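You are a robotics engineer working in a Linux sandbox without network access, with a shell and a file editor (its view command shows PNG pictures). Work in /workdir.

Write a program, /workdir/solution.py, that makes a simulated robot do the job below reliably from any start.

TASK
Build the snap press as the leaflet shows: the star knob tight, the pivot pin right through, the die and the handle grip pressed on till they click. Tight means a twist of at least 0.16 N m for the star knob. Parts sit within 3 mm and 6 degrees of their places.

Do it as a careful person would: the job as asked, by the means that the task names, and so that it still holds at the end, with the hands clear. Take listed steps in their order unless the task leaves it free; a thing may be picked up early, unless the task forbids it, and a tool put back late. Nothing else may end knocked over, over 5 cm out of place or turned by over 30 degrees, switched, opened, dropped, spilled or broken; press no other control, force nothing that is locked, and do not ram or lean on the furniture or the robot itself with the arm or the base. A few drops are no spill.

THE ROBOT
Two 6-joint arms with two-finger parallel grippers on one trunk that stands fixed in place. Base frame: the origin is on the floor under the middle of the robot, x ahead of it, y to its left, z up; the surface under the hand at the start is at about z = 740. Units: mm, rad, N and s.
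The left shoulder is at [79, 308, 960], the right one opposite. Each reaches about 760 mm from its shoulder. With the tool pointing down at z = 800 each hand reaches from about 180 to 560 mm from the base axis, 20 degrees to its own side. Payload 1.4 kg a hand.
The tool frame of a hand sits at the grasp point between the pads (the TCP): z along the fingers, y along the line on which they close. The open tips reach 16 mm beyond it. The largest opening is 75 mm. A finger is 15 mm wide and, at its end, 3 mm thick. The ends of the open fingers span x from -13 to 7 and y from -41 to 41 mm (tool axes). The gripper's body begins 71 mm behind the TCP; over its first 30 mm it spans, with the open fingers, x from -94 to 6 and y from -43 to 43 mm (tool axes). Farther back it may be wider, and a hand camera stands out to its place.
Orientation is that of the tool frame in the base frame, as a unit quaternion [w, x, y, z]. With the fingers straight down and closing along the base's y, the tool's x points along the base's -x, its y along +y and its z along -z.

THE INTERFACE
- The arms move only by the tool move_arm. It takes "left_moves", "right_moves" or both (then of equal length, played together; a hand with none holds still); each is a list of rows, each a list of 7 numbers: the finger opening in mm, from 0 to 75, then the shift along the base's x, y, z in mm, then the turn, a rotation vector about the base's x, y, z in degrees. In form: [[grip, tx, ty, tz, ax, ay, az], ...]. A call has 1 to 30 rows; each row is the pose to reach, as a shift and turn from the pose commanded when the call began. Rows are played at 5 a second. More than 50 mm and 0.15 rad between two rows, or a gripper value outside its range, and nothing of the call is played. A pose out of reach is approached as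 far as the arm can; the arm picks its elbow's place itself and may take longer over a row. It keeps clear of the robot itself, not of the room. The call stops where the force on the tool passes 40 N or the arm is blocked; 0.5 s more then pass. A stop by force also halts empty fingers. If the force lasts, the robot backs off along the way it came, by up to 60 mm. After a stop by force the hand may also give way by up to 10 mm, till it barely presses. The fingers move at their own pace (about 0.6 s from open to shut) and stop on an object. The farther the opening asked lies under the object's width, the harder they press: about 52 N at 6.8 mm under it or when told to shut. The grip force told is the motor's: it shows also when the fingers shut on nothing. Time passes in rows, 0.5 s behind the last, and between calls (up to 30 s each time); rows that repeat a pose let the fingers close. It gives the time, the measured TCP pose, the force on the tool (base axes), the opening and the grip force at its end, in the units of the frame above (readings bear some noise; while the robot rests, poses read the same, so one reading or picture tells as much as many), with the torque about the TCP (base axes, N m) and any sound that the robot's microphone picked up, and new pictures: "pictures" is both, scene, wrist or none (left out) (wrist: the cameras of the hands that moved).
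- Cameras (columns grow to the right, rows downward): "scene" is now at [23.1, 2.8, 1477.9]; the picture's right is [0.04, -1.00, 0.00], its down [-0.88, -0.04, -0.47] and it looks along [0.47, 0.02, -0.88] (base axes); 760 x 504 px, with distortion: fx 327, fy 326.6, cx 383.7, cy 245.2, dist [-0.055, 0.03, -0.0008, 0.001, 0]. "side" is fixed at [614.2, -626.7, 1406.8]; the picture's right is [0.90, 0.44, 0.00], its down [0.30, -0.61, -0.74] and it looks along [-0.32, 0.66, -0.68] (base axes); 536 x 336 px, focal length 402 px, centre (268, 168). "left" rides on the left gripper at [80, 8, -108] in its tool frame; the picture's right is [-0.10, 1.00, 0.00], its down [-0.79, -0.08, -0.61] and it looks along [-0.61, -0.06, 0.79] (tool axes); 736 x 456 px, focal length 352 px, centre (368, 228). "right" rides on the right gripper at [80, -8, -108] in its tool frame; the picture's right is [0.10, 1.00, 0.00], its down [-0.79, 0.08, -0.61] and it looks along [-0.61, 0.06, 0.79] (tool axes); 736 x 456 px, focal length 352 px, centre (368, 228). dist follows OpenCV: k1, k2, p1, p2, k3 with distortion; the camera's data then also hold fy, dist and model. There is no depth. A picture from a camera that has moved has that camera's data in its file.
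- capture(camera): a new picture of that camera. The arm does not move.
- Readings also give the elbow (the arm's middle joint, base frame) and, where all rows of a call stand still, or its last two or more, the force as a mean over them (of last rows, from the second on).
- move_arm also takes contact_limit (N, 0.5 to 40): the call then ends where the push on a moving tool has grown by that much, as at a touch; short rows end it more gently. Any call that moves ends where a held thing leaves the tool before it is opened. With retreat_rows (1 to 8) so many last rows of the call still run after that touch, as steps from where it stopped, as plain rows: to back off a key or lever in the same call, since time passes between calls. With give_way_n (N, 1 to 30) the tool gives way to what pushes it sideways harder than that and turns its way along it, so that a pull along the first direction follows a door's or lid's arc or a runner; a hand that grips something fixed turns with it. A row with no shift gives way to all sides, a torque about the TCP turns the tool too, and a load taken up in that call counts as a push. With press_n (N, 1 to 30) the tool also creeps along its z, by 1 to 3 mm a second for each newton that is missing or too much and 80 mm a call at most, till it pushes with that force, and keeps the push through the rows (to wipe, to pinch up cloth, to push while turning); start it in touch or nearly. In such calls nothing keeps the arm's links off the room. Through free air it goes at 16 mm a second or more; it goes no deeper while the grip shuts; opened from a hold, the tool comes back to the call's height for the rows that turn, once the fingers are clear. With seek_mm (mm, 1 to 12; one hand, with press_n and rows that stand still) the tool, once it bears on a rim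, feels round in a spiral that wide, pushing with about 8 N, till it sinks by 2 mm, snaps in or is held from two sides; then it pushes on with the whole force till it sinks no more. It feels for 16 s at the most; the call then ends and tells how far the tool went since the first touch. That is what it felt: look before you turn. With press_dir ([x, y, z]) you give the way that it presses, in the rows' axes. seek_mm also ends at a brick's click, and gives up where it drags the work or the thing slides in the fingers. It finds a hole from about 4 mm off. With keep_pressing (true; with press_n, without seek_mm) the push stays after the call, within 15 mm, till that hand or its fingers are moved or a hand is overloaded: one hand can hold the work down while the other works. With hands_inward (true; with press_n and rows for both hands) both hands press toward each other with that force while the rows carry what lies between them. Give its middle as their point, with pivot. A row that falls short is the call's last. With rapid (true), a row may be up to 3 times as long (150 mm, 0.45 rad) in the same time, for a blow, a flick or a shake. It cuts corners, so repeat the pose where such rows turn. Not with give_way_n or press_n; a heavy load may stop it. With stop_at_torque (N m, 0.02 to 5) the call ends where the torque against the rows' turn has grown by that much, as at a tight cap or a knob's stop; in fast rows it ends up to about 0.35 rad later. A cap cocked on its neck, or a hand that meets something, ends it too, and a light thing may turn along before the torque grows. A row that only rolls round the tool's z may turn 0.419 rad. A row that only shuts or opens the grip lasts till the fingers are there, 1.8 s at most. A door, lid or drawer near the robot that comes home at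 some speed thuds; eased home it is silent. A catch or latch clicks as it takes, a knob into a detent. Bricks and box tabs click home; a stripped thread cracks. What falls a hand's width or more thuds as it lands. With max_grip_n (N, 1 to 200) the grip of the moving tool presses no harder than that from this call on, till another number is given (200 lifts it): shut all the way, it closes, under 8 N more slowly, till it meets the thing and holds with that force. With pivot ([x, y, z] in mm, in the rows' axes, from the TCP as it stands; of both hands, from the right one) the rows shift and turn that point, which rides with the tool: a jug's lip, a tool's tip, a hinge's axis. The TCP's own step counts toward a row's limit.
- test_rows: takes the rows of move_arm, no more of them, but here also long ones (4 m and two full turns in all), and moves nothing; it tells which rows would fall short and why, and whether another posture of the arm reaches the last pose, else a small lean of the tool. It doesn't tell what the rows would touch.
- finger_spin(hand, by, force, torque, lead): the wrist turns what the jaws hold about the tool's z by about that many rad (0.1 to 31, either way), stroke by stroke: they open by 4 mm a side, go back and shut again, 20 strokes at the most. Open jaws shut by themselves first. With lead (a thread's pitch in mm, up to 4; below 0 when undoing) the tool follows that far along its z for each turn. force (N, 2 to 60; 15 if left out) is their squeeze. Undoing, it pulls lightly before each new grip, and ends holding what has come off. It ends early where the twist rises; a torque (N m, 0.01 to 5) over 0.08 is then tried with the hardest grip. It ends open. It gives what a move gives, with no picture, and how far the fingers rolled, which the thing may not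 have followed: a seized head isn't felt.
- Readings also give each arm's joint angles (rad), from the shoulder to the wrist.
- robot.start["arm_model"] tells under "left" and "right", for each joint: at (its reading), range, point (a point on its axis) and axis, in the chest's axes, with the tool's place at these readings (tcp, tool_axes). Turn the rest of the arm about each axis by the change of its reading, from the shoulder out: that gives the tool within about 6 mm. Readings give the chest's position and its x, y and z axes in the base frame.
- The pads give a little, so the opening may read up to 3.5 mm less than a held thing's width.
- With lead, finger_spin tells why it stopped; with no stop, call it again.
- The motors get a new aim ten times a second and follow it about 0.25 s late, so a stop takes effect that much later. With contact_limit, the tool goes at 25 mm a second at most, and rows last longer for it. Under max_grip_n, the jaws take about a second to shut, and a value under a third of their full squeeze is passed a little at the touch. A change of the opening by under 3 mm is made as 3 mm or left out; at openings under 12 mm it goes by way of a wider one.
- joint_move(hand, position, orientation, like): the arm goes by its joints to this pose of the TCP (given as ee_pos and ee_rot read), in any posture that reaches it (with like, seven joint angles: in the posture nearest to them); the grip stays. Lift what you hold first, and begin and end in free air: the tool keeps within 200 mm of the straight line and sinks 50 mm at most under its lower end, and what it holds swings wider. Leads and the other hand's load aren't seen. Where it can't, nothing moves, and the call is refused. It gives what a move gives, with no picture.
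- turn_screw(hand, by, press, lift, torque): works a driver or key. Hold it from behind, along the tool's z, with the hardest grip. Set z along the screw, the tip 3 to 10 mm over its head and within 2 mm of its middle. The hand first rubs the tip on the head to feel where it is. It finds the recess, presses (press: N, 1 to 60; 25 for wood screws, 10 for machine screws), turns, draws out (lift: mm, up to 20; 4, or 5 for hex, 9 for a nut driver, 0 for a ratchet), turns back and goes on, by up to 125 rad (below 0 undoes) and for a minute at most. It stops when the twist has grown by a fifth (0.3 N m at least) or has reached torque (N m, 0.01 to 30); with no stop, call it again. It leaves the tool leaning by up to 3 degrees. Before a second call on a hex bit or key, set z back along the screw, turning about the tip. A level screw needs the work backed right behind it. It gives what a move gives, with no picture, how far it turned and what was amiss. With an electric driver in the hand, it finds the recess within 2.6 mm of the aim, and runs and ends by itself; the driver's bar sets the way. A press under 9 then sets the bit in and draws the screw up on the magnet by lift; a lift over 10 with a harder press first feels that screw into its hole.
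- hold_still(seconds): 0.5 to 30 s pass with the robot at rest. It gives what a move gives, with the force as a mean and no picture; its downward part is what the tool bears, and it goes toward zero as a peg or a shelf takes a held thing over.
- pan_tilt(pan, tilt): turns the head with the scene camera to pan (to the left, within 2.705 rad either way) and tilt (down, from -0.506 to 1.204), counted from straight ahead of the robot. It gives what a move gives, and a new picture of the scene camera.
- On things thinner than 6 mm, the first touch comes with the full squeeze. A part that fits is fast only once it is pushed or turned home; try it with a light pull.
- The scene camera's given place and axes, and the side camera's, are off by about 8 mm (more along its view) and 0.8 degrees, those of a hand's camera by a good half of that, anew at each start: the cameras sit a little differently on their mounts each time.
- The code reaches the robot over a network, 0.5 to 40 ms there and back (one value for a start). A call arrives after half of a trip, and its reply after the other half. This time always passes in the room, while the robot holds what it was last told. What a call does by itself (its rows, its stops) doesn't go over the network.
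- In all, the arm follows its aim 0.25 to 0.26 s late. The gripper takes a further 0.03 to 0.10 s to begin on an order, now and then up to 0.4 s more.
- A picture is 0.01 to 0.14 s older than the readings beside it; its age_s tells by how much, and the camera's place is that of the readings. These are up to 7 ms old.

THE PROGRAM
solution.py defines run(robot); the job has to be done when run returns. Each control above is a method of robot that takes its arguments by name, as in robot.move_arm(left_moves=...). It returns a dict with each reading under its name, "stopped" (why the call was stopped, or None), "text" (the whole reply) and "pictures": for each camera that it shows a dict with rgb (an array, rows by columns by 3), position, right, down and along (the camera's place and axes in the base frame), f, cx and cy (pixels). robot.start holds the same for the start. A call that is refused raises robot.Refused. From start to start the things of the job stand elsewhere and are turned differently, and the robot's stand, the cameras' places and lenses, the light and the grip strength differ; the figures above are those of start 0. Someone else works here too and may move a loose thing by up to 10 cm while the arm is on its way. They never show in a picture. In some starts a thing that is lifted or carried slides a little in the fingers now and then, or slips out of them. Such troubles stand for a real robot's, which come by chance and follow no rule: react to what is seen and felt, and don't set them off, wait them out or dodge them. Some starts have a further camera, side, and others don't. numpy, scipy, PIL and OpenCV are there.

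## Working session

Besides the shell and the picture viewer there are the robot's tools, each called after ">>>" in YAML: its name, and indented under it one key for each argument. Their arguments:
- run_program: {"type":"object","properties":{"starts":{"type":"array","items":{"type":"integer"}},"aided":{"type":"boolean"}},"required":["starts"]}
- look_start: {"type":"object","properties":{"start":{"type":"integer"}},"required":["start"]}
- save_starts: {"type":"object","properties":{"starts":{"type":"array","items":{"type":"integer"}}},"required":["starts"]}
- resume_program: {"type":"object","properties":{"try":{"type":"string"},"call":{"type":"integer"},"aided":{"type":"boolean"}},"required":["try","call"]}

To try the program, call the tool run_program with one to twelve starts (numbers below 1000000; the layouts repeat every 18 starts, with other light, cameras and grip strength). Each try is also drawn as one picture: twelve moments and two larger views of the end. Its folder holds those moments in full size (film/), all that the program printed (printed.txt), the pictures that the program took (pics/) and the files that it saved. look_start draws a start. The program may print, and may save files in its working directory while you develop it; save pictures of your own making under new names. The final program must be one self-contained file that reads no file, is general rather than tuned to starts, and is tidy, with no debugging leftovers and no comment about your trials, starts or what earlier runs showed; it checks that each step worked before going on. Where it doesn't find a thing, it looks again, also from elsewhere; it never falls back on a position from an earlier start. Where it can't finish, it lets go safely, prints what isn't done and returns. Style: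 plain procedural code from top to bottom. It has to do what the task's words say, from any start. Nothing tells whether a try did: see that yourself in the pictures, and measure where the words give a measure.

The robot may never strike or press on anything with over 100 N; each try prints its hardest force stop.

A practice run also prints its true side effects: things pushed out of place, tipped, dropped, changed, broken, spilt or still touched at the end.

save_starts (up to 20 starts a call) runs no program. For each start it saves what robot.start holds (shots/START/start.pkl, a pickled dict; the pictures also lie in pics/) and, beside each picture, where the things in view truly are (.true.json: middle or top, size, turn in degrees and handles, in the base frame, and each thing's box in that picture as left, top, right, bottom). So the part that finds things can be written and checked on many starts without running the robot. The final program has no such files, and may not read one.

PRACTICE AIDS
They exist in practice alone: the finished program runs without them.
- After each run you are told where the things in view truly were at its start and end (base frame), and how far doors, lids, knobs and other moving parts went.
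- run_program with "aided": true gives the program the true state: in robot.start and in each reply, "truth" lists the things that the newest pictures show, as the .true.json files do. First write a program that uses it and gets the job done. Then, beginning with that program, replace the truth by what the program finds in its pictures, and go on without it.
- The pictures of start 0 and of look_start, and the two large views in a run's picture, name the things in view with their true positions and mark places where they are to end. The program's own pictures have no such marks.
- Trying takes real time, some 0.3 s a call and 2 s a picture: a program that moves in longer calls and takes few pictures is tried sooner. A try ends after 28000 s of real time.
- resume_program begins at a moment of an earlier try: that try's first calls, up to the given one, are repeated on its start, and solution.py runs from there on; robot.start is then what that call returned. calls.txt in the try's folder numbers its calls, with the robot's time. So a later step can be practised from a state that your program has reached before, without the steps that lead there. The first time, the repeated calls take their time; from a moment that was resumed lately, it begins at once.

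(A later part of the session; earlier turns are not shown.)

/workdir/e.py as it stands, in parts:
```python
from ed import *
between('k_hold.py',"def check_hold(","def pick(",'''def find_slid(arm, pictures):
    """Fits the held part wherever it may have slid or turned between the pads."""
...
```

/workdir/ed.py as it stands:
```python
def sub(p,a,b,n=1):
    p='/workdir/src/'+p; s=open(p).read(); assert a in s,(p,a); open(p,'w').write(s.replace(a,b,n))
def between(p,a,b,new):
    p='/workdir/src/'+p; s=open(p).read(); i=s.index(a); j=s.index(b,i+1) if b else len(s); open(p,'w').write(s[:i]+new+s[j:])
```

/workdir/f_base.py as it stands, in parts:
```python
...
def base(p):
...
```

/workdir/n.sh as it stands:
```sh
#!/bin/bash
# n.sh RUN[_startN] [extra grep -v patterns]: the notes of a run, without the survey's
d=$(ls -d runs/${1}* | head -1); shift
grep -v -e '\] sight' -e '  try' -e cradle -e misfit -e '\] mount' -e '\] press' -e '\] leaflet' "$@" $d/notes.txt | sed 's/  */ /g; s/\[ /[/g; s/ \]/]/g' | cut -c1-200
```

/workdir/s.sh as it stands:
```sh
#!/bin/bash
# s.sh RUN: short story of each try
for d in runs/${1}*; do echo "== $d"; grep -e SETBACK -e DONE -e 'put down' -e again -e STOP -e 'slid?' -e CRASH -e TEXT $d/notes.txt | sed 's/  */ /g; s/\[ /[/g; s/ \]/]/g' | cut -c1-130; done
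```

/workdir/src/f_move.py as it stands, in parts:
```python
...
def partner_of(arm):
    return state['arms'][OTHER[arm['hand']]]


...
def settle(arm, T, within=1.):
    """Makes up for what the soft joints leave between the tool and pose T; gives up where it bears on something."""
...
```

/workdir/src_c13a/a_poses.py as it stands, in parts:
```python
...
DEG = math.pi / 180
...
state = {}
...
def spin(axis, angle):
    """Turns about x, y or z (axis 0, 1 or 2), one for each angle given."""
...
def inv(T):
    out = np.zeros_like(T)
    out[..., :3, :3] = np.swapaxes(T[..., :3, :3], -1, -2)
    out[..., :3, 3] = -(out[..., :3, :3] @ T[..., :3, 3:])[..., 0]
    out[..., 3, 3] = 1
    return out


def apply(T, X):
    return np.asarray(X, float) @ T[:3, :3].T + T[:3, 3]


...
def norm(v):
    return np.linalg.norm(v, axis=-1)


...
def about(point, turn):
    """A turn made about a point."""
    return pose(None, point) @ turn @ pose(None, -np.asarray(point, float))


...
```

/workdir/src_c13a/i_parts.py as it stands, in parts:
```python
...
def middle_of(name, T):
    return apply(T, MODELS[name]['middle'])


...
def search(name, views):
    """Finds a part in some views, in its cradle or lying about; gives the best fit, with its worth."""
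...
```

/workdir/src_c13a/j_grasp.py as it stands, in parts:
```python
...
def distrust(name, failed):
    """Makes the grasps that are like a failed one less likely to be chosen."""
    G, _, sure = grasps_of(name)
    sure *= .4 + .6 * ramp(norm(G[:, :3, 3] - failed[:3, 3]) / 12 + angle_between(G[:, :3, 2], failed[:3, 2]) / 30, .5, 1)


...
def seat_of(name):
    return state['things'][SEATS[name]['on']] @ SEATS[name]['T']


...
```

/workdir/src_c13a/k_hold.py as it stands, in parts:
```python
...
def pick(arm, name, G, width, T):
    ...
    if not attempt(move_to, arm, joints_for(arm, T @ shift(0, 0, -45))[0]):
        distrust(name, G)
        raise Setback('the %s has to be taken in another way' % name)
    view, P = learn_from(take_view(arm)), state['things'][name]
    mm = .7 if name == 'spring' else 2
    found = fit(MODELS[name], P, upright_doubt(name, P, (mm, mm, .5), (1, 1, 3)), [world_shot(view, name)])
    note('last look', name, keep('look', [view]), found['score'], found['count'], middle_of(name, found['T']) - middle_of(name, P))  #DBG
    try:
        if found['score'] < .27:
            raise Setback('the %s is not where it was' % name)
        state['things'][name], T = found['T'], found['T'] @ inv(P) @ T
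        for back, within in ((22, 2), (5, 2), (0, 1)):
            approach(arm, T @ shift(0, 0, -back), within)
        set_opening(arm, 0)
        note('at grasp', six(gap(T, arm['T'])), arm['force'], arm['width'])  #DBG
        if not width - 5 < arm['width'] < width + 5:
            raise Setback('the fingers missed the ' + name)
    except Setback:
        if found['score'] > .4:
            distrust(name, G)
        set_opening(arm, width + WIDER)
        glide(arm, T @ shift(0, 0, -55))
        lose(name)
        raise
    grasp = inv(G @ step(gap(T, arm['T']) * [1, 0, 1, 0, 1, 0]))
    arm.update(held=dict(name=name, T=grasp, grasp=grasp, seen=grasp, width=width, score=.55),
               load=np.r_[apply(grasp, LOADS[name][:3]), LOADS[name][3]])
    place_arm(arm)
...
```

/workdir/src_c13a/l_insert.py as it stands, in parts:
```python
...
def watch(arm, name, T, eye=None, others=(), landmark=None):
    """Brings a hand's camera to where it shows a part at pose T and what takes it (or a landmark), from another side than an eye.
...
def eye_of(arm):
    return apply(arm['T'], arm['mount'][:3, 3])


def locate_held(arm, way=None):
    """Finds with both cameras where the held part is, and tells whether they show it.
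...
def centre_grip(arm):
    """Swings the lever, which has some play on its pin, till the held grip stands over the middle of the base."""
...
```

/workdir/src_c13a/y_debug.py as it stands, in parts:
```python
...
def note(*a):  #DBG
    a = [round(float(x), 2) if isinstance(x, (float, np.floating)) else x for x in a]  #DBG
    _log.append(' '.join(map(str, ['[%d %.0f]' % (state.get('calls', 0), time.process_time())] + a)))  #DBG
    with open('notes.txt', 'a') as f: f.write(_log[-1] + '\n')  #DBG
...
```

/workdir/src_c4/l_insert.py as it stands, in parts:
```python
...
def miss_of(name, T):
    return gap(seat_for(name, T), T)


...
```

```bash
cd /workdir && ./s.sh 052; grep -h restate runs/052*/notes.txt
```

```text
== runs/052_start132
[39 47] again die k002@71 0.45 [-93.08 342.19 0.6]
[48 52] again die k003@87 0.43 [-92.75 342.37 0.53]
[52 54] SETBACK the die is not where it was k005@92
[60 58] again die k007@106 0.44 [-93.15 341.8 0.57]
[69 63] again die k008@122 0.44 [-92.92 341.95 0.5]
[124 71] TEXT ['heard: snap'] {}
[131 73] DONE die k024@207 [-0.1 0.5 0.3 1.8 0.5 -0.] True
[183 79] DONE head k041@279 [-0.4 -2. 0.3 -1.6 -0. 0.2] False
[348 94] DONE knob k057@467 [-0.1 0.2 0.6 -0.4 0.5 0.] False
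[400 103] DONE spring k076@541 [0.1 -1.3 -2.3 -1. -0.8 0.] False
[452 111] DONE ram k091@611 [-0.1 -0.1 -0. 0.2 -0.1 -0.] False
[496 117] DONE lever k106@673 [-0.5 1.2 -0.7 -0.1 -0.9 -0.1] False
[564 131] DONE pin k122@764 [-0.1 0.1 0.9 -0.4 0.5 -0.] False
[576 134] SETBACK the fingers missed the grip k124@777
[584 136] again grip k126@791 1.07 [-50.15 219.6 17.14]
[646 143] TEXT ['heard: snap'] {}
[656 145] DONE grip k143@885 [8.2 -4.5 0.5 2. 3.1 -0.] True
== runs/052_start135
[91 51] TEXT ['heard: snap'] {}
[99 53] DONE die k015@147 [0.1 -0.8 0.1 -2.9 -0.7 0.] True
[110 58] put down head [-116.76 179.66 0.] 1.0 0
[188 66] DONE head k033@258 [0.3 -0.2 0.7 -1.6 -0.1 -0.1] False
[202 71] slid? 0.38 0.5 [-1.5 -0.5 -0.2 -0.1 -1.6 -0.3]
[601 89] DONE knob k059@709 [0.2 -0.2 0.3 0.1 -0.8 -0.] False
[678 101] DONE spring k084@816 [0.5 0.3 -3.8 0.4 -0. 0.] False
[723 108] DONE ram k099@879 [0.1 -0.1 0.4 0.1 -0.3 -0.] False
[793 119] DONE lever k124@981 [-1. -0.6 0.3 -0.9 -0.7 -1.1] False
[855 134] DONE pin k138@1064 [-0.2 0.2 0.6 -0.3 -0. -0.] False
[855 140] SETBACK no free way for the right arm k139@1064
[917 144] TEXT ['heard: snap'] {}
[928 146] DONE grip k158@1161 [-1.8 1.7 -0.9 -0.8 -1.7 -0.] True
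== runs/052_start138
[94 58] TEXT ['heard: snap'] {}
[102 60] DONE die k017@152 [-0.3 0.1 0.1 1.3 1.1 0.] True
[142 72] DONE head k030@208 [-0.3 -0.9 0.7 -1.5 0.5 -0.3] False
[411 89] DONE knob k052@506 [0. -0.5 0.4 -1.1 -0. 0.] False
[460 99] DONE spring k067@573 [1.3 0. -0.9 -0.4 -1.1 -0.] False
[460 104] SETBACK no hand gets at the ram k068@573
[479 107] put down ram [-109.97 0.8 7.84] 1.0 0
[523 114] again ram k072@650 0.55 [-100.01 -46.83 11.2]
[576 124] DONE ram k087@721 [-0.1 0.1 0.4 0.5 -0.2 0.] False
[612 132] DONE lever k102@775 [-0.1 -1.6 -0.4 0.8 -0.1 -0.6] False
[680 151] DONE pin k118@866 [-0. 0.2 0.5 -0.4 -0. -0.] False
[746 159] TEXT ['heard: snap'] {}
[756 164] DONE grip k135@964 [1.5 -1.5 -0.5 0.8 -0.1 0.] True
== runs/052_start141
[87 50] TEXT ['heard: snap'] {}
[95 52] DONE die k017@145 [0.5 0.6 0.2 2.6 -1.9 -0.] True
[141 60] DONE head k032@209 [-2.4 0.4 2.8 -1.2 0.6 -0.9] False
[358 77] TEXT ['stopped in row 13 (right hand): the held thing left the tool; the commanded pose is now the measured one'] {}
[358 77] STOP right stopped in row 13 (right hand): the held thing left the tool; the commanded pose is now the measured one [] [-
[391 80] DONE knob k056@492 [0.2 -0.2 0.3 0.4 -1.3 0.] False
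[414 87] again spring k057@521 0.77 [133.24 298.56 0.98]
[462 95] DONE spring k074@589 [-3.7 -0.8 2.1 -0.6 3.5 0.] False
[477 99] slid? 0.62 0.68 [1. -0.2 -1.5 -0.8 -1.7 1.5]
[523 106] DONE ram k093@672 [-0.1 0.2 0.2 0.2 -0.6 0.] False
[568 112] DONE lever k108@735 [0.6 0.1 -0.3 -0.5 -0.7 0.1] False
[629 124] DONE pin k122@817 [0.1 0.2 1.1 -0.2 0.3 -0.] False
[699 133] TEXT ['heard: snap'] {}
[711 135] DONE grip k139@921 [2.1 -1.5 -0.3 1.2 1.5 0.] True
== runs/052_start142
[43 52] put down die [-164.12 128.83 3.02] 0.49 0
[83 56] again die k005@119 0.53 [-155.46 131.55 9.5]
[140 63] TEXT ['heard: snap'] {}
[147 65] DONE die k021@206 [-0.2 0.8 0. 2.8 -0.4 0.] True
[224 76] DONE head k042@309 [0.6 -0.1 -0.1 -1.2 -0.1 0.1] False
[237 81] slid? 0.19 0.56 [-1.4 -0.1 -2.1 -0. -2.4 0.]
[603 96] DONE knob k064@719 [-0.5 -0.4 0.4 -0.2 0.6 -0.] False
[650 106] DONE spring k077@782 [0.2 -0.7 -3.3 -0.5 0.4 -0.] False
[700 114] DONE ram k092@850 [-0.1 0.2 0.4 0.1 -0.1 -0.] False
[740 120] DONE lever k105@906 [0. -0.6 -0.8 -0.6 -0.8 -0.3] False
[803 139] DONE pin k119@990 [0. -0.2 0.6 0.3 -0.1 -0.] False
[844 148] slid? 0.6 0.65 [5.2 0.1 -6.2 -0.2 -5.2 -1.]
[864 148] TEXT ['heard: snap'] {}
[876 152] DONE grip k138@1087 [-0.7 -0.6 -0.7 1.4 1. -0.] True
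[599 88] restate right 15.57
```

View /workdir/runs/052_start142/film.png

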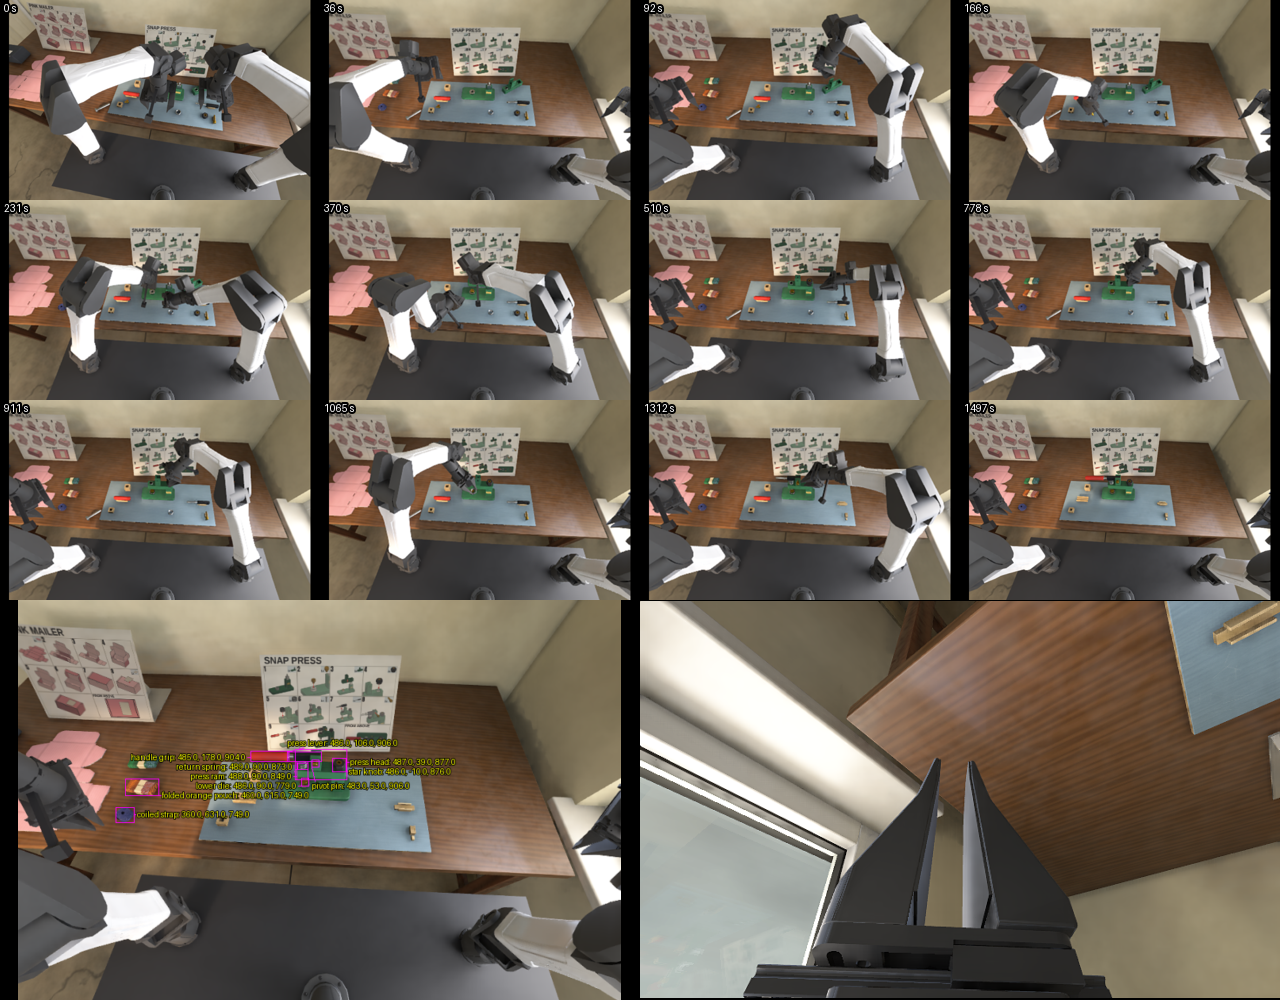

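```bash
cd /workdir && for s in 141 132 135 138 142; do echo == $s; grep -e 'receiver head' -e DONE -e centre runs/052_start$s/notes.txt | sed 's/  */ /g; s/\[ /[/g; s/ \]/]/g' | awk '/DONE/{printf "| %s\n",$4; next} /centre/{printf "(c %s) ",$4; next} {gsub(/\]/,"",$NF); printf "%s ",$NF}'; done; cat src/i_parts.py | sed -n 1,140p
```

```text
== 141
| die
| head
-0.3 -0.2 -0.2 -0.2 -0.2 -0.2 -0.2 -0.3 0.1 -0. 0.4 | knob
0.1 -0.1 0. -0.1 0. 0.2 0.1 | spring
-0.7 -0.7 -0.8 -0.5 -0.6 -0.2 0.3 0.6 | ram
1.1 0.9 0.6 0.4 0.5 0.9 | lever
0.2 0.1 0.1 -0.3 -0. -0.9 | pin
-0.6 -0.7 -1.1 -1.1 -1.1 (c 3.97) -1.1 (c 0.41) -1.2 | grip
-1. == 132
| die
| head
0. 0. -0. -0.1 0. -0. -0.3 | knob
-0.4 -0.4 -0.4 -0.5 -0.5 -0.4 -0.4 -0.6 | spring
-1. -1. -1. -0.8 -0.5 -0.7 | ram
-0.7 -0.8 -0.7 -1. -1. -0.9 | lever
-0.8 -0.8 -0.7 -0.7 -0.7 -0.8 -0.8 | pin
-0. -0. -3.5 -3.4 -1.1 (c 2.2) -1.1 (c -0.69) -1.1 | grip
-1.2 == 135
| die
| head
-0.9 -0.5 -0.4 -0.5 -0.5 -0.3 -0.4 -0.3 -0.2 -0.3 -0.3 -0.2 | knob
-0.5 -0.5 -0.6 -0.5 -0.4 -0.5 -0.4 -0.4 -0.5 -0.4 -0.6 | spring
-0.8 -0.8 -0.8 -0.8 -0.1 -0.2 | ram
-0.1 -0. 0. 0.1 0.1 0. 0.1 -0.3 0.1 0.4 0.3 | lever
-0.2 -0.2 -0.2 -0.7 -0.2 -0.9 | pin
0. 0. 0. -1.2 -1.1 -1.2 (c 3.83) -1.1 (c 0.8) -1.1 | grip
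-0.8 -0.3 == 138
| die
| head
2.1 1.9 0.1 2. 0.2 0.6 0.1 -0. 0. 0.6 | knob
0.2 0.3 0.3 0.7 0.9 0.9 | spring
0.4 0.3 0.3 0.2 -0.1 0.1 | ram
-0. 0. 0. 0. 0.5 0.6 | lever
0.6 0.6 0.5 0.5 0.5 0.5 0.1 | pin
0. 0. 0. -0. -0.2 -0.3 (c -0.93) -0.3 | grip
-0.3 == 142
| die
| head
-0.3 -0.3 0. 0. -0.1 0.2 0. -0.1 -0.2 -0.5 | knob
-0.9 -1. -0.9 -0.7 -0.7 | spring
-1.1 -1. -1.1 -0.9 -0.3 -0.4 | ram
-0.1 -0.2 -0.1 -0.2 -0.1 | lever
-0.2 -0.1 -0.3 -0.3 -0.3 -0.1 | pin
-0.7 -0.8 -0.7 -1.1 -1.8 -1.2 (c 4.15) -1.2 (c -0.13) -1.2 | grip
-0.7 

# ------------------------------------------------------------------ finding the parts

NOTHING = dict(T=np.eye(4), worth=0)


def cover(view, items, grow=0):
    """The pixels that models cover; their poses are given in the camera's frame."""
    mask = np.zeros(view['rgb'].shape[:2], np.uint8)
    for model, T in items:
        for solid_ in model['solids']:
            X = apply(T, solid_['V'])
            front, back = X[X[:, 2] > 20], X[X[:, 2] <= 20]
            if len(front):
                t = (20 - back[:, None, 2:]) / (front[:, 2:] - back[:, None, 2:])
                X = np.vstack([front, (back[:, None] * (1 - t) + front * t).reshape(-1, 3)])
                cv2.fillConvexPoly(mask, cv2.convexHull((project(view, X) * 4).astype(np.int32)), 1, shift=2)
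    return cv2.dilate(mask, np.ones((2 * grow + 1,) * 2, np.uint8)) > 0


def other_arm_in(picture):
    """The pixels that the other arm covers."""
    view = picture['view']
    mask = np.zeros(view['rgb'].shape[:2], np.uint8)
    for centres, radii in view['arms']:
        X = apply(picture['look'], centres[0])
        for point, radius in zip(X[X[:, 2] > 50], radii[X[:, 2] > 50]):
            size = (radius + 4) * view['f'] * norm(point) / point[2] ** 2
            cv2.circle(mask, project(view, point).astype(int).tolist(), int(size), 1, -1)
    return mask > 0


def contrast_map(picture):
    """How each pixel differs from the board or table round it: at all, and in brightness."""
    view, look = picture['view'], picture['look']
    if 'contrast' not in view:
        image = smoothed(view) + 8
        known = cover(view, picture['others'], 2)
        top, rim = [cover(view, [(block(*BOARD, z, 0), look)]) for z in (-.1, TABLE_Z)]
        grey, colour = np.full(known.shape, 9, np.float32), np.full(known.shape, 9, np.float32)
        for ground in (top, ~rim):
            # Black and white squares in place of what is not ground leave the median as it is.
            checks = (np.indices(known[1::3, 1::3].shape).sum(0) % 2 * 255).astype(np.uint8)
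            small = np.where((ground & ~known)[1::3, 1::3, None], np.minimum(image[1::3, 1::3], 255), checks[..., None])
            usual = cv2.resize(cv2.medianBlur(small.astype(np.uint8), 33), known.shape[::-1]).astype(np.float32)
            change = np.log(np.minimum(image, 255) / np.maximum(usual, 8))
            level = change.mean(2)
            tint = np.sqrt(np.mean((change - level[..., None]) ** 2, 2))
            near = cv2.dilate(ground.astype(np.uint8), np.ones((5, 5), np.uint8)).astype(bool) | (rim & ~top)
            better = near & (np.hypot(level, 5 * tint) < np.hypot(grey, 5 * colour))
            grey[better], colour[better] = level[better], tint[better]
        view['contrast'] = np.array([ramp(np.hypot(grey, 5 * colour), .15, .45), ramp(grey, .1, -.4)], np.float16)
    return view['contrast']


def cue_map(picture, paint):
    """How much each pixel looks like a part of this paint."""
    view = picture['view']
    if ('cue', paint) not in view:
        cue = paint_score(smoothed(view), paint)
        if paint not in ('green', 'red'):
            contrast, dark = contrast_map(picture)
            cue = cue * contrast * (.4 + .6 * dark if paint == 'black' else 1)
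        view['cue', paint] = (cv2.morphologyEx(cue, cv2.MORPH_CLOSE, np.ones((5, 5), np.uint8)) * 255).astype(np.uint8)
    return view['cue', paint]


def cue_at(pictures, paint, points):
    """How much the pictures agree that there is something of this paint at each point."""
    total, weight = np.zeros(len(points)), np.full(len(points), .4)
    for picture in pictures:
        view = picture['view']
        if 'hidden' not in picture:
            picture['hidden'] = cover(view, picture['others'], 1) | other_arm_in(picture)
        X = apply(picture['look'], points)
        shown = np.nonzero(in_picture(view, X))[0]
        column, row = project(view, X[shown]).round().astype(int).T
        worth = ~picture['hidden'][row, column] * np.minimum(400 / X[shown, 2], 1) ** 2
        total[shown] += worth * cue_map(picture, paint)[row, column] / 255
        weight[shown] += worth
    return total / weight


def within(points, bounds):
    return np.all((points[..., :2] > bounds[::2]) & (points[..., :2] < bounds[1::2]), -1)


def ground_under(points):
    on_plate = within(apply(inv(state['things']['base']), points), PLATE)
    return np.select([on_plate, within(points, BOARD)], [PLATE_Z, 0.], TABLE_Z)


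def off_board(points):
    return norm(points[..., :2] - np.clip(points[..., :2], BOARD[::2], BOARD[1::2]))


def likely_spots(name, pictures, most):
    """Places on the table where the pictures show something with a part's paint."""
    x, y = np.arange(-280, 340, 4.), np.arange(-540, 541, 4.)
    cells, spots = np.array(grid(x, y, [0.])).T, []
    for height in (13, 84) if name == 'ram' else (13,):
        cells[:, 2] = ground_under(cells) + height
        cue = cue_at(pictures, PARTS[name]['paint'], cells) * (distance_to(surroundings(name), cells) > 4)
        cue = cv2.GaussianBlur(cue.reshape(len(x), len(y)) ** 2, (0, 0), 1.5)
        spots += [cells[row * len(y) + column] * [1, 1, 0] for row, column in peaks(cue, 11, most)]
    return [spot + UP * (PLATE_Z - TABLE_Z / 2) * (ground_under(spot) > 0) for spot in spots]


@functools.lru_cache(None)
def probes(name):
    """Points inside a part, and points just outside it."""
    V = MODELS[name]['V']
    points = np.random.default_rng(0).uniform(V.min(0) - 10, V.max(0) + 10, (6000, 3))
    away = distance_to([(MODELS[name], np.eye(4))], points)
    return points[away < -1][:60], points[(away > 5) & (away < 9)][:60]


def likely_poses(name, pictures, spot):
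    """For each way in which a part can rest, the poses near a spot that best fill what shows there."""
    model, (inside, outside) = MODELS[name], probes(name)
    radius = norm(model['V'] - model['middle']).max()
    reach, size = int(radius * .6 / 4) + 2, int(radius * 1.6 / 4) + 7
    across, heights = np.arange(-size, size + 1) * 4., np.arange(-16, 2 * radius + 12, 4.)
    voxels = np.array(grid(spot[0] + across, spot[1] + across, spot[2] + heights)).T
    volume = (cue_at(pictures, PARTS[name]['paint'], voxels) ** 2).astype(np.float32)
    strides = np.array([len(across) * len(heights), len(heights), 1])
    offsets = square(reach, 1).astype(int)
    leans = np.array([np.eye(4), rx(22), rx(-22), ry(22), ry(-22)])
    guesses = []
    for rest in PARTS[name]['rests']:
        yaws = [0] if PARTS[name]['round'] and abs(rest[2, 2]) > .99 else np.arange(0, 360, 10)
        T = (leans[:, None] @ rz(yaws) @ rest @ pose(None, -model['middle'])).reshape(-1, 4, 4)
        T[:, 2, 3] -= (model['V'] @ T[:, 2, :3].T + T[:, 2, 3]).min(0) - TABLE_Z / 2
        score = np.repeat([1, .93, .93, .93, .93], len(yaws))[:, None]
        filled = []
        for points in (inside, outside):
            cell = (placed(T, points) - [across[0], across[0], -16]) / 4
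            filled.append(sum(volume[index[:, None] + offsets @ strides] for index in (cell.round().astype(int) @ strides).T))
        score = score * (filled[0] - .6 * filled[1]) / len(inside)
```

```bash
cd /workdir && python3 - <<'E'
from ed import *
between('l_insert.py',"def centre_grip",None,'''def centre_grip(arm):
    """Swings the held grip till it stands over the middle of the base.

    Head and lever both have some play: if the head stands askew, a swing beyond the middle first draws it straight.
    """
    things, pivot = state['things'], seat_of('lever')[:3, 3]
    watch(partner_of(arm), 'grip', things['grip'], eye_of(arm), [arm['q']], 'base')
    for turn in range(4):
        if not locate_held(arm):
            return
        askew = miss_of('head')[5]
        beyond = 5 * np.sign(askew) * (turn == 0 and abs(askew) > .6 * DEG)
        aside = apply(inv(things['base']), middle_of('grip', things['grip']))[0] - beyond
        note('centre', aside + beyond, askew / DEG)  #DBG
        if abs(aside) < 1 and not beyond:
            return
        settle(arm, about(pivot, spin(2, aside / norm(middle_of('grip', things['grip']) - pivot))) @ arm['T'], .7)
''')
E
./build.sh; ./n.sh 052_start132 | head -60 | cut -c1-170; sed -n 140,340p src/i_parts.py
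```

```text
[32 17] found head 0.68 [125.83 -242.8 40.6]
[32 17] found grip 1.07 [-49.94 219.64 17.05]
[32 18] found lever 0.94 [-54.21 -237.07 19.58]
[32 18] found pin 0.87 [-134.75 -280.03 17.56]
[32 23] found die 0.44 [-95.07 340.96 2.13]
[32 31] found ram 0.68 [78.09 58.17 44.85]
[32 36] found spring 0.68 [-129.35 396.66 1.03]
[32 44] found knob 0.69 [-144.84 -225.22 11.59]
[32 44] k001@59
[39 47] again die k002@71 0.45 [-93.08 342.19 0.6]
[48 52] again die k003@87 0.43 [-92.75 342.37 0.53]
[48 54] plan die left direct score 0.37 start 1.0 goal 1.0 sure 0.37 w 22.0 lean 5.96 best [1. 0.] [1. 1.]
[50 54] last look die k004@90 0.26 40 [0.08 0.41 -0.08]
[52 54] SETBACK the die is not where it was k005@92
[53 54] anchor None 0.81 234 [-0.1 0. -0.2 -0. 0. 0.]
[53 55] base k006@94 1.65 0.74 0.74 [0.9 0.6 -0. 0. -0. -0.3]
[60 58] again die k007@106 0.44 [-93.15 341.8 0.57]
[69 63] again die k008@122 0.44 [-92.92 341.95 0.5]
[69 65] plan die left direct score 0.37 start 1.0 goal 1.0 sure 0.37 w 22.0 lean 4.3 best [1. 0.] [1. 1.]
[71 65] last look die k009@125 0.28 40 [-0.03 0.73 -0.08]
[77 65] at grasp [-0.3 -0.1 0.9 0.1 -0.1 -0.3] [0.7 0.1 0.5] 20.6
[78 65] hold die k010@133 w 20.6 score 0.39 43 [-0.3 -0.1 1.2 0. -0.4 0.] F [-1.5 -1.11 -2.]
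[79 65] hold die k011@135 w 20.6 score 0.54 44 [-0.3 -0.1 0.8 0.2 1.7 -0.2] F [0.3 -0.4 0.1]
[82 66] watch [137.5 -196.87 11.67] own [-140.94 -19.49 16.35] 150
[86 66] hold die k012@144 w 20.3 score 0.59 44 [-0.4 -0.2 0.7 0.2 1.7 -0.2] F [-1.1 0.6 -0.2]
[86 66] anchor left 0.5 331 [-1.9 -0.3 0.5 -0. -0. 0.1]
[86 67] anchor right 0.44 286 [2.1 -1.5 -2.1 -0.4 -0.2 0.]
[86 67] measure die k013@145 0.58 [46, 25] [0.63 0.58] by [1.4 -0. -0.6 -0.2 1. -0.2] seat [2.3 0.3 32.4 -0. 0.8 -0.] sd [0.53 0.26 0.24]
[89 67] hold die k014@149 w 20.3 score 0.57 44 [-0.1 -0.1 0.5 0.2 0.5 -0.2] F [-0.5 0.2 -2.4]
[89 67] anchor left 0.49 344 [-1.6 0. 0.8 -0. 0. 0.]
[89 67] anchor right 0.44 281 [2.3 -1.4 -2. -0.4 -0.2 0.]
[89 67] measure die k015@150 0.56 [46, 25] [0.6 0.58] by [-0.3 -0.3 -0.3 0. -0.1 0.1] seat [-0.9 -0.9 32.2 0. -0.1 0.] sd [0.54 0.26 0.23]
[91 68] hold die k016@153 w 20.3 score 0.58 44 [-0.2 -0.1 0.6 0.2 1.4 -0.2] F [0.1 0. 0.1]
[91 68] anchor left 0.46 339 [-1.5 0.7 0.6 -0. -0.1 -0.]
[91 68] anchor right 0.43 282 [2.4 -1.5 -2. -0.4 -0.2 0.1]
[91 68] measure die k017@154 0.55 [45, 26] [0.6 0.54] by [-0.2 -0.7 0.2 -0.3 1.4 0.] seat [0.1 -1.4 21.7 -0.3 1. -0.] sd [0.54 0.26 0.23]
[91 68] hold die k018@155 w 20.3 score 0.55 44 [-0.1 -0.1 0.6 0.2 1.5 -0.2] F [0.1 0. 0.1]
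[93 69] watch [-164.9 -165.59 68.23] own [138.93 -197.39 6.86] 195
[93 70] anchor left 0.45 336 [-1.2 0.5 1.3 -0.1 -0.2 0.]
[93 70] anchor right 0.44 282 [2.5 -1.5 -2. -0.4 -0.2 0.1]
[93 70] anchor right 0.65 376 [0.1 0.4 0.5 0.1 -0.1 0.]
[93 70] measure die k019@160 0.53 [47, 27, 24] [0.55 0.55 0.57] by [-0.1 -0.3 0.3 -0.3 -0. -0.1] seat [-0.4 -1.4 21. -0.5 1.1 -0.] sd [0.41 0.25 0.2]
[93 70] feed [-0.4 -1.4 21. -0.5 1.1 -0.] trails 3.39 f -2.4 F [0.8 0.8 -0.5] w 20.2 19
[94 70] feed [-0.2 -1.4 19.6 -0.6 0.6 -0.1] trails 3.39 f -1.98 F [0.4 -0. 0.3] w 20.2 19
[95 70] feed [0.7 0.5 17.4 -0.2 0.2 0.3] trails 0.72 f -0.8 F [0.1 -0.4 -0.2] w 20.2 19
[96 70] feed [-0.3 0.5 14.9 0.3 0.3 0.1] trails 0.73 f -0.8 F [0.2 -0.2 -0.4] w 20.2 19
[97 70] feed [0.2 0.8 14.2 0.3 -0. -0.2] trails 2.62 f -0.8 F [1.6 -1.1 -0.1] w 20.2 19
[98 70] feed [-0.7 0.4 11. 0. -0. -0.1] trails 2.62 f -1.09 F [0.4 -0.4 1.3] w 20.2 19
[99 70] feed [-0.8 0.6 8.3 0. 0. -0.1] trails 2.62 f -1.17 F [-0.9 -0.1 0.1] w 20.2 19
[100 70] feed [-0.2 -0.5 6. -0.1 -0.1 -0.1] trails 2.62 f -1.08 F [-0.5 -0.2 0.6] w 20.2 19
[101 70] feed [0.5 -0.3 1.3 -0.2 -0.2 -0.1] trails 2.62 f -1.0 F [-3. 1.6 2.3] w 20.2 19
[102 70] feed [0.8 -0. 0.8 -0.1 -0.3 0.1] trails 2.62 f 0.81 F [-5.3 1.3 5.6] w 20.2 19
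[103 70] feed [0.7 0.2 0.5 0.2 -0.5 0.1] trails 2.62 f 2.69 F [-2.9 0.9 6.5] w 20.2 19
[104 70] feed [0.5 0.4 -0.6 0.3 -0.6 0.1] trails 2.62 f 4.24 F [-4. -0.6 10.3] w 20.2 19
[106 70] eased [0.7 0. 1.7 0.5 -0.4 0.2] [0.1 0.6 -0.4]
[106 70] hold die k020@174 w 20.2 score 0.44 28 [-0.8 -0.1 1. 0.1 -0. -0.] F [0.1 0.6 -0.4]
[106 70] anchor left 0.56 443 [-1.2 0.9 1. -0.2 -0.3 -0.]
[106 70] anchor right 0.63 352 [0.4 0.5 0.6 0.1 -0. -0.]
[106 70] measure die k021@175 0.46 [29, 18] [0.52 0.47] by [0.5 0.4 -0.3 0.8 -1.9 0.1] seat [1.2 0.5 1.5 1.3 -2.3 -0.] sd [0.77 0.35 0.33]
[109 71] anchor left 0.63 442 [-1.4 -0.4 1. -0.2 -0.1 -0.1]
        score = score * (filled[0] - .6 * filled[1]) / len(inside)
        for rows in (len(yaws), len(T), len(T)):
            k, j = np.unravel_index(score[:rows].argmax(), score.shape)
            guesses.append((score[k, j], pose(None, spot + 4 * offsets[j]) @ T[k]))
            score[np.einsum('nij,ij->n', T[:, :3, :3], T[k, :3, :3]) > 2.9] = -1
    return guesses


def best_pictures(pictures, point, most):
    """The pictures that show a point best, from differing sides."""
    worth, sides = [], []
    for picture in pictures:
        X = apply(picture['look'], point + np.vstack([np.eye(3), -np.eye(3)]) * 12)
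        X = X[in_picture(picture['view'], X)]
        eye = inv(picture['look'])[:3, 3]
        clear = np.ones(len(X), bool)
        for model, T in picture['others']:
            for solid_ in model['solids']:
                clear &= ray_entry(solid_, inv(T)[:3, 3], X @ T[:3, :3]) > .93
        worth.append(clear.sum() / norm(eye - point))
        sides.append(unit(eye - point))
    worth, chosen = np.array(worth), []
    worth *= worth > .55 * np.sort(worth)[-3:].min(initial=np.inf)
    while len(chosen) < most and worth.max(initial=0) > 0:
        k = worth.argmax()
        chosen.append(pictures[k])
        worth *= .5 + .5 * ramp(angle_between(sides, sides[k]), 0, 40)
        worth[k] = 0
    return chosen


def upright_doubt(name, T, mm, degrees):
    """A covariance for a part's pose, from deviations of its middle along the work frame's axes."""
    carry = adjoint(inv(T) @ pose(None, middle_of(name, T)))
    return carry @ spread(mm, degrees) @ carry.T


def middle_of(name, T):
    return apply(T, MODELS[name]['middle'])


def heights_over_ground(name, T):
    """How far a part is above the board or the base on it, and above the table."""
    points = apply(T, np.vstack([MODELS[name]['V'], MODELS[name]['skin']]))
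    ground = ground_under(points)
    return [(points[:, 2] - ground)[over].min(initial=np.inf) for over in (ground >= 0, ground < 0)]


def rests_near(name, T):
    """Poses near T in which a part lies flat or leans on the board's edge, each with its doubt in degrees."""
    ups, middle = np.array([rest[2, :3] for rest in PARTS[name]['rests']]), middle_of(name, T)
    if PARTS[name]['round']:
        ups[:, :2] = unit(T[2, :2]) * norm(ups[:, :2])[:, None]
    up = ups[angle_between(T[2, :3], ups).argmin()]
    flat = about(middle, swing(T[:3, :3] @ up, UP)) @ T
    poses = [(flat, apply(flat, MODELS[name]['V'])[:, 2].min() - ground_under(apply(flat, LOADS[name][:3])), .4)]
    edge = np.abs(middle[[0, 0, 1, 1]] - BOARD).argmin()
    for angle in np.arange(1, 40):
        leaning = about(middle, [ry(-angle), ry(angle), rx(angle), rx(-angle)][edge]) @ flat
        on_board, on_table = heights_over_ground(name, leaning)
        if on_table <= on_board:
            if on_board - on_table < 2:
                poses.append((leaning, on_table, 2.))
            break
    return [(shift(0, 0, -height) @ P, degrees) for P, height, degrees in poses if abs(height) < 6]


def fit_resting(name, T, pictures, rounds=NEAR):
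    """Fits a part that lies about, making use of the ways in which it can rest."""
    def judged(found, likely):
        T = found['T']
        cradled = 'cradle' in PARTS[name] and norm((T - PARTS[name]['cradle'])[:3, 3]) < 6
        sunk = 0 if cradled else -distance_to(surroundings(name), apply(T, probes(name)[0])).min()
        likely *= ramp(min(heights_over_ground(name, T)), 25, 9) * ramp(sunk, 6, 2) * ramp(found['count'], 0, 80)
        likely *= .7 + .3 * ramp(off_board(middle_of(name, T)), 230, 130)
        return dict(found, worth=found['score'] * likely)
    free = fit(MODELS[name], T, upright_doubt(name, T, (8, 8, 4), (8, 8, 10)), pictures, rounds)
    fits = [judged(free, .6 if name == 'spring' else .85)]
    for T, degrees in rests_near(name, free['T']) + rests_near(name, T) * (name == 'spring'):
        doubt = upright_doubt(name, T, (5, 5, .4 + degrees / 4), (degrees, degrees, 10))
        fits.append(judged(fit(MODELS[name], T, doubt, pictures, NEAR[1:]), 1))
    return max(fits, key=lambda found: found['worth'])


def other_rests(name, T, pictures):
    """Of all ways in which a part can rest where it seems to be, the few that best suit the pictures."""
    model, guesses = MODELS[name], []
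    offsets = np.array(grid(*[np.arange(-6, 7, 1.5)] * 2, np.arange(-3, 4, 1.5))).T
    for rest in PARTS[name]['rests']:
        for turn in rz([0] if abs(rest[2, 2]) > .99 else np.arange(0, 360, 15)):
            P = pose(None, middle_of(name, T)) @ turn @ rest @ pose(None, -model['middle'])
            score = match(model, P, pictures, offsets)
            guesses.append((score.max(), pose(None, offsets[score.argmax()]) @ P))
    return [P for _, P in sorted(guesses, key=lambda guess: -guess[0])[:6]]


def search(name, views):
    """Finds a part in some views, in its cradle or lying about; gives the best fit, with its worth."""
    pictures, cradled = [world_shot(view, name) for view in views], NOTHING
    if 'cradle' in PARTS[name]:
        T = PARTS[name]['cradle']
        found = fit(MODELS[name], T, upright_doubt(name, T, (2, 2, .7), 1.5), best_pictures(pictures, middle_of(name, T), 8))
        note('  cradle', name, found['score'])  #DBG
        cradled = dict(found, worth=1.3 * found['score'] * ramp(found['count'], 0, 50))
    return cradled if cradled['worth'] > .6 else max(cradled, search_table(name, pictures), key=lambda each: each['worth'])


def search_table(name, pictures):
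    """Finds a part that lies about."""
    model = MODELS[name]
    guesses, offsets = [], np.array(grid(*[np.arange(-14, 15, 2)] * 2, [-4.5, 0, 4.5])).T
    twin = about((0, 55, 0), rz(180)) if name == 'head' else about(model['middle'], rx(180))
    for spot in likely_spots(name, pictures, 8):
        poses = likely_poses(name, pictures, spot)
        best = max(poses, key=lambda guess: guess[0])
        chosen = best_pictures(pictures, middle_of(name, best[1]), 6)
        for filled, T in poses:
            for turned in [T, T @ twin] * bool(filled > .5 * best[0] > 0):
                score = match(model, turned, chosen, offsets)
                guesses.append((score.max() * filled ** .5, pose(None, offsets[score.argmax()]) @ turned, chosen))
    guesses.sort(key=lambda guess: -guess[0])
    fits, tried = [], []
    for score, T, chosen in guesses:
        crowd = [P for P in tried if norm(middle_of(name, P) - middle_of(name, T)) < 30]
        known = any(angle_between(P[:3, 2], T[:3, 2]) < 5 and angle_between(P[:3, 0], T[:3, 0]) < 5 for P in crowd)
        if len(tried) < 12 and len(crowd) < 6 and not known and score > .55 * guesses[0][0]:
            tried.append(T)
            fits.append(fit_resting(name, T, chosen, WIDE[1:]))
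    for f in fits: note('  try', name, middle_of(name, f['T']), f['score'], f['worth'], f['count'], angle_between(UP, f['T'][:3, 2]))  #DBG
    if not fits:
        return NOTHING
    T = max(fits, key=lambda found: found['worth'] * found['count'] ** .2)['T']
    chosen = best_pictures(pictures, middle_of(name, T), 10)
    fits = [fit_resting(name, P, chosen) for P in [T] + (other_rests(name, T, chosen[:6]) if name in SQUAT else [])]
    return max(fits, key=lambda found: found['worth'] * found['count'] ** .2)


def lose(name, fall=0):
    state['last_seen'][name] = shift(0, 0, -fall) @ state['things'].pop(name)


def look_round(need, count):
    """Views of the table's cells from the hands that are near them, kept high over whatever lies there."""
    park_both()
    state['fixtures']['unseen'] = block(-300, 2000, -2000, 2000, 0, 100), np.eye(4)
    try:
        aside = np.average(CELLS[:, 1], weights=need)
        return [view for hand, arm in state['arms'].items() if aside * SIDE[hand] > -120 for view in sweep(arm, need, count)]
    finally:
        del state['fixtures']['unseen']


def search_seat(name, views):
    """Finds a part that has been left in or at its seat; gives the best fit, with its worth."""
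    model, seat = MODELS[name], seat_of(name)
    pictures = best_pictures([world_shot(view, name) for view in views], middle_of(name, seat), 6)
    offsets = np.array(grid(*[np.arange(-12, 13, 2)] * 2, np.arange(0, SEATS[name]['entry'] + 1, 2))).T @ seat[:3, :3].T
    score = match(model, seat, pictures, offsets)
    tries = [fit(model, T, upright_doubt(name, T, 3, 4), pictures) for T in (seat, pose(None, offsets[score.argmax()]) @ seat)]
    found = max(tries, key=merit)
    note('  at seat', name, found['score'], found['count'], six(gap(seat, found['T'])))  #DBG
    return dict(found, worth=found['score'] * ramp(found['count'], 0, 60))


def find_again(name):
    """Looks for a part round the place where it was last seen, and then all over the table."""
    last = middle_of(name, state['last_seen'].get(name, PARTS[name].get('cradle', np.eye(4))))
    away, views = norm((CELLS - last)[:, :2]), []
    by_seat = SEATS[name]['on'] in state['things'] and norm((last - middle_of(name, seat_of(name)))[:2]) < 90
    for reach, count, enough in ((110, 5, .5), (220, 7, .42), (600, 10, .3)):
        views += look_round(1 / (1 + (away / reach) ** 4), count)
        found = search(name, views)
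        if by_seat:
            found = max(found, search_seat(name, views), key=lambda each: each['worth'])
        note('again', name, keep('again', views), found and found['worth'], found and middle_of(name, found['T']))  #DBG
        if found['worth'] > enough:
            state['things'][name] = found['T']
            state['last_seen'].pop(name, None)
            return
    raise Setback('the %s was not found' % name)


def find_leaflet(views):
    """Finds the leaflet that stands behind the board, so that the arms keep off it."""
    model, offsets = MODELS['leaflet'], square(60, 5)
    pictures, guesses = [world_shot(view, 'leaflet') for view in views], []
    for x, y, yaw in zip(*grid([170, 290], np.arange(-240, 241, 120), np.arange(-40, 41, 4))):
        T = shift(x, y, TABLE_Z) @ rz(yaw) @ ry(30)
        score = match(model, T, pictures[:1], offsets)
        guesses.append((score.max(), pose(None, offsets[score.argmax()]) @ T))
    guesses.sort(key=lambda guess: -guess[0])
    tries = [fit(model, T, upright_doubt('leaflet', T, (15, 15, 1), (.2, .2, 4)), pictures, WIDE) for _, T in guesses[:5]]
    found = max(tries, key=merit)
    note('leaflet', np.array([g[0] for g in guesses[:5]]), np.array([t['score'] for t in tries]), found['T'][:3, 3], bearing_of(found['T']))  #DBG
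    return found['T'] if found['score'] > .2 else None
def bearing_of(T): return np.degrees(np.arctan2(T[1, 0], T[0, 0]))  #DBG
```

```bash
cd /workdir && cat > t72.py <<'E'
import glob,re,numpy as np
for d in sorted(glob.glob('runs/0[345]*')):
    try: N=open(d+'/notes.txt').read().split('\n')
    except Exception: continue
    last={}
    for i,l in enumerate(N):
        m=re.search(r'\] (found|again) (\w+) (?:k\S+ )?([\d.]+) \[(.*)\]',l)
        if m: last[m[2]]=np.array(m[4].split(),float)
        m=re.search(r'last look (\w+) \S+ ([\d.]+) (\d+)',l)
        if m and float(m[2])<.36:
            nxt=''
            for k in N[i+1:]:
                a=re.search(r'again '+m[1]+r' k\S+ ([\d.]+) \[(.*)\]',k)
                if a: nxt='again %s moved %s'%(a[1],(np.array(a[2].split(),float)-last.get(m[1],0)).round()); break
                if 'at grasp' in k: nxt='grasp '+k.split()[-1]; break
            print(d[5:],m[1],m[2],m[3],nxt)
E
python3 t72.py
```

```text
033_start59 die 0.0 36 
039_start91 grip 0.04 89 
039_start92 spring 0.0 46 again 0.73 moved [47. 20.  0.]
042_start96 die 0.35 41 grasp 20.5
045_start118 die 0.04 36 again 0.54 moved [ 41. -28.  -3.]
045_start118 die 0.3 35 grasp 22.9
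045_start118 die 0.3 36 grasp 22.6
045_start118 die 0.32 36 grasp 25.8
045_start118 die 0.23 36 again 0.62 moved [-0.  0. -0.]
045_start118 die 0.24 36 again 0.45 moved [-4.  1.  6.]
045_start118 die 0.23 31 again 0.39 moved [-3. -2.  0.]
045_start118 die 0.23 36 
046_start120 spring 0.12 39 again 0.68 moved [ 23. -71.   0.]
046_start124 spring 0.04 49 again 0.71 moved [  1. -66.  -0.]
049_start115 spring 0.0 0 again 0.67 moved [-0.  0.  0.]
050_start137 die 0.01 35 again 0.61 moved [55.  2.  0.]
052_start132 die 0.26 40 again 0.44 moved [-0. -1.  0.]
052_start132 die 0.28 40 grasp 20.6
052_start141 spring 0.33 47 grasp 27.4
```

```bash
cd /workdir && ./n.sh 052_start132 -e anchor -e feed | sed -n '/DONE pin/,$p' | cut -c1-190; grep -h -B3 'fingers missed' runs/04[5-9]*/notes.txt runs/05*/notes.txt | grep -e 'at grasp' -e missed -e 'plan' | sed 's/  */ /g' | cut -c1-170
```

```text
[564 131] DONE pin k122@764 [-0.1 0.1 0.9 -0.4 0.5 -0.] False
[564 134] plan grip left direct score 0.49 start 0.68 goal 1.0 sure 0.71 w 23.0 lean 11.6 best [0.79 0.] [1. 0.73]
[567 134] last look grip k123@768 0.77 103 [0.58 -0.68 0.2]
[574 134] at grasp [-0.2 -0.8 -0.4 0.1 0. -0.1] [0.3 -0.7 0.2] 29.9
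[576 134] SETBACK the fingers missed the grip k124@777
[577 135] base k125@779 1.62 0.47 0.47 [1.2 0.9 -0. -0. 0. -0.1]
[584 136] again grip k126@791 1.07 [-50.15 219.6 17.14]
[584 138] plan grip left direct score 0.39 start 0.63 goal 1.0 sure 0.62 w 23.0 lean 21.41 best [0.82 0.] [1. 0.73]
[586 139] last look grip k127@794 0.74 80 [-0.59 -0.02 0.27]
[596 139] at grasp [0.5 -0.5 -0.3 -0.2 0. 0.1] [-0. 0.5 0.1] 21.9
[597 139] hold grip k128@806 w 21.9 score 0.85 101 [0.9 0.1 -1.2 -0.2 -0.7 0.2] F [0.7 1. -1.6]
[598 139] hold grip k129@808 w 21.9 score 0.86 101 [0.8 0. -1.2 -0.1 -0.9 0.2] F [0.5 -0.7 -0.7]
[601 140] watch [-0.14 -149.93 138.59] own [-132.55 63.66 56.68] 514
[603 140] hold grip k130@815 w 21.8 score 0.86 103 [0.8 0. -1.1 -0.1 -0.9 0.2] F [-1.2 -0.9 0.6]
[603 140] receiver head 0.0 0 [0. 0. 0. -0. -0. -0.]
[603 140] receiver lever 0.75 119 [0.1 -0.1 -0. -0.3 0. 0.5]
[603 140] measure grip k131@816 0.8 [101, 72] [0.88 0.72] by [1.1 0.2 -0.6 -0.2 -0.1 -0.] seat [0.1 -0.9 66.5 0.3 0.6 -0.] sd [0.44 0.85 0.86]
[605 140] hold grip k132@819 w 21.8 score 0.87 101 [0.7 0. -1.1 -0.1 -0.8 0.2] F [2.59 1.61 -1.2]
[605 140] receiver head 0.0 0 [0. 0. 0. -0. -0. -0.]
[605 140] receiver lever 0.73 119 [0.1 -0.2 0. -0.4 -0. 0.5]
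[605 140] measure grip k133@820 0.81 [102, 75] [0.89 0.75] by [0.3 0. 0.2 -0. -0.1 -0.] seat [-0.7 -0. 53.4 0.1 0.2 -0.] sd [0.41 0.84 0.82]
[605 140] hold grip k134@821 w 21.8 score 0.87 101 [0.7 0. -1.1 -0.1 -0.8 0.2] F [2.59 1.61 -1.2]
[607 141] watch [-176.49 -99.75 5.54] own [1.5 -157.34 140.32] 527
[607 141] receiver head 0.55 157 [0.1 -0. -0.1 0.1 0.1 -3.5]
[607 141] receiver lever 0.74 249 [-0.5 1. -0. -0.6 -0.5 3.4]
[607 142] measure grip k135@826 0.81 [103, 75, 102] [0.89 0.71 0.83] by [-1.9 0.3 1. -0.1 0.3 -0.] seat [-0.9 0.5 54. 0.2 0.1 0.] sd [0.36 0.32 0.4]
[626 142] eased [-0.3 -0. -1.4 -0.2 0.4 0.] [-1.57 -1.33 1.62]
[626 142] hold grip k136@846 w 21.6 score 0.87 103 [0.8 0. -1.1 -0.1 -1. 0.2] F [1.19 1.6 -1.7]
[626 142] receiver head 0.55 160 [0.2 -0.1 -0.1 0.1 0.2 -3.4]
[626 142] receiver lever 0.7 72 [-0.1 0.3 -0.1 -0.8 0. 3.3]
[626 142] measure grip k137@847 0.84 [102, 101] [0.9 0.81] by [1.5 -0.1 1.6 0. 0.4 -0.1] seat [-1.6 -0.3 1. 0.4 -0.8 -0.] sd [1.33 0.42 0.51]
[626 142] fingertip right 1.0 0.04
[646 143] TEXT ['heard: snap'] {}
[648 143] eased [-0.8 -0.2 1.4 -0.2 0. 0.] [1.8 -0.26 -0.39]
[651 144] watch [-81.51 -168.87 -61.05] own [-132.41 58.88 57.46] 806
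[651 144] hold grip k138@875 w 21.6 score 0.87 102 [0.8 0. -1.3 -0.1 -0.3 0.1] F [-1.2 -0.3 -0.6]
[651 144] receiver head 0.53 158 [0.5 0. 0.1 -0.2 -0.3 -1.1]
[651 144] measure grip k139@876 0.79 [102, 48] [0.89 0.65] by [1.9 -1.2 -0.2 0.2 -1.4 -0.] seat [-7.1 1.9 1.1 -0.7 -2.8 0.] sd [0.59 0.57 1.01]
[651 144] centre 2.2
[653 144] hold grip k140@879 w 21.6 score 0.87 102 [0.8 0. -1.2 -0.1 -0.3 0.1] F [1.19 1.3 -2.5]
[653 144] receiver head 0.52 159 [0.4 -0. 0. -0.2 -0.3 -1.1]
[653 145] measure grip k141@880 0.79 [101, 50] [0.9 0.63] by [0.2 0.4 -0.6 -0.1 0.2 -0.1] seat [-8.8 1.7 0.5 -0.6 -4.1 -0.] sd [0.6 0.57 0.99]
[653 145] centre -0.69
[656 145] receiver head 0.55 160 [0.4 -0.1 0. -0.2 -0.3 -1.1]
[656 145] measure grip k142@885 0.78 [82, 60] [0.89 0.68] by [0.1 -0.2 -0.2 0.5 -0.7 0.1] seat [-9. 2.4 0.5 -1.2 -3.5 -0.] sd [0.61 0.64 1.09]
[656 145] DONE grip k143@885 [8.2 -4.5 0.5 2. 3.1 -0.] True
[661 146] watch [-22.37 -109.85 90.6] own [-344.81 237.39 210.8] 1830
[664 155] watch [-89.09 -95.73 -62.4] own [-25.12 -105.32 94.77] 501
[664 156] receiver head 0.63 254 [0.1 -0. 0.1 -0.1 -0.1 -1.2]
[664 156] measure pin k144@897 0.51 [47, 42] [0.52 0.54] by [-0.1 -0.1 1. 0.4 -0.6 -0.1] seat [-0.1 -0.1 1. 0.5 -0.9 0.] sd [0.37 0.37 0.21]
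[443 92] at grasp [-0.9 0.4 -0.1 0.1 -0.1 -0.1] [-1.37 1.72 0.7 ] 16.5
[445 92] SETBACK the fingers missed the lever k080@573
[702 116] at grasp [-0.6 0.5 -0. -0.2 -0.2 0. ] [ 1.2 -0.6 2. ] 16.6
[704 116] SETBACK the fingers missed the lever k087@845
[427 82] at grasp [-20. 0.6 -11.8 -0.1 -2.9 0. ] [-3.9 0.13 -0.7 ] 0.0
[429 82] SETBACK the fingers missed the spring k056@534
[574 134] at grasp [-0.2 -0.8 -0.4 0.1 0. -0.1] [ 0.3 -0.7 0.2] 29.9
[576 134] SETBACK the fingers missed the grip k124@777
```

```bash
cd /workdir && python3 - <<'E'
from ed import *
sub('k_hold.py',"if found['score'] < .27:","if found['score'] < .19:")
sub('k_hold.py',"""        if found['score'] > .4:
            distrust(name, G)""","""        if found['score'] > .3 or found['count'] < 15:
            distrust(name, G)""")
E
./build.sh; python3 -c "import solution"; cp -r src src_c13b
```

```text
(no output)
```

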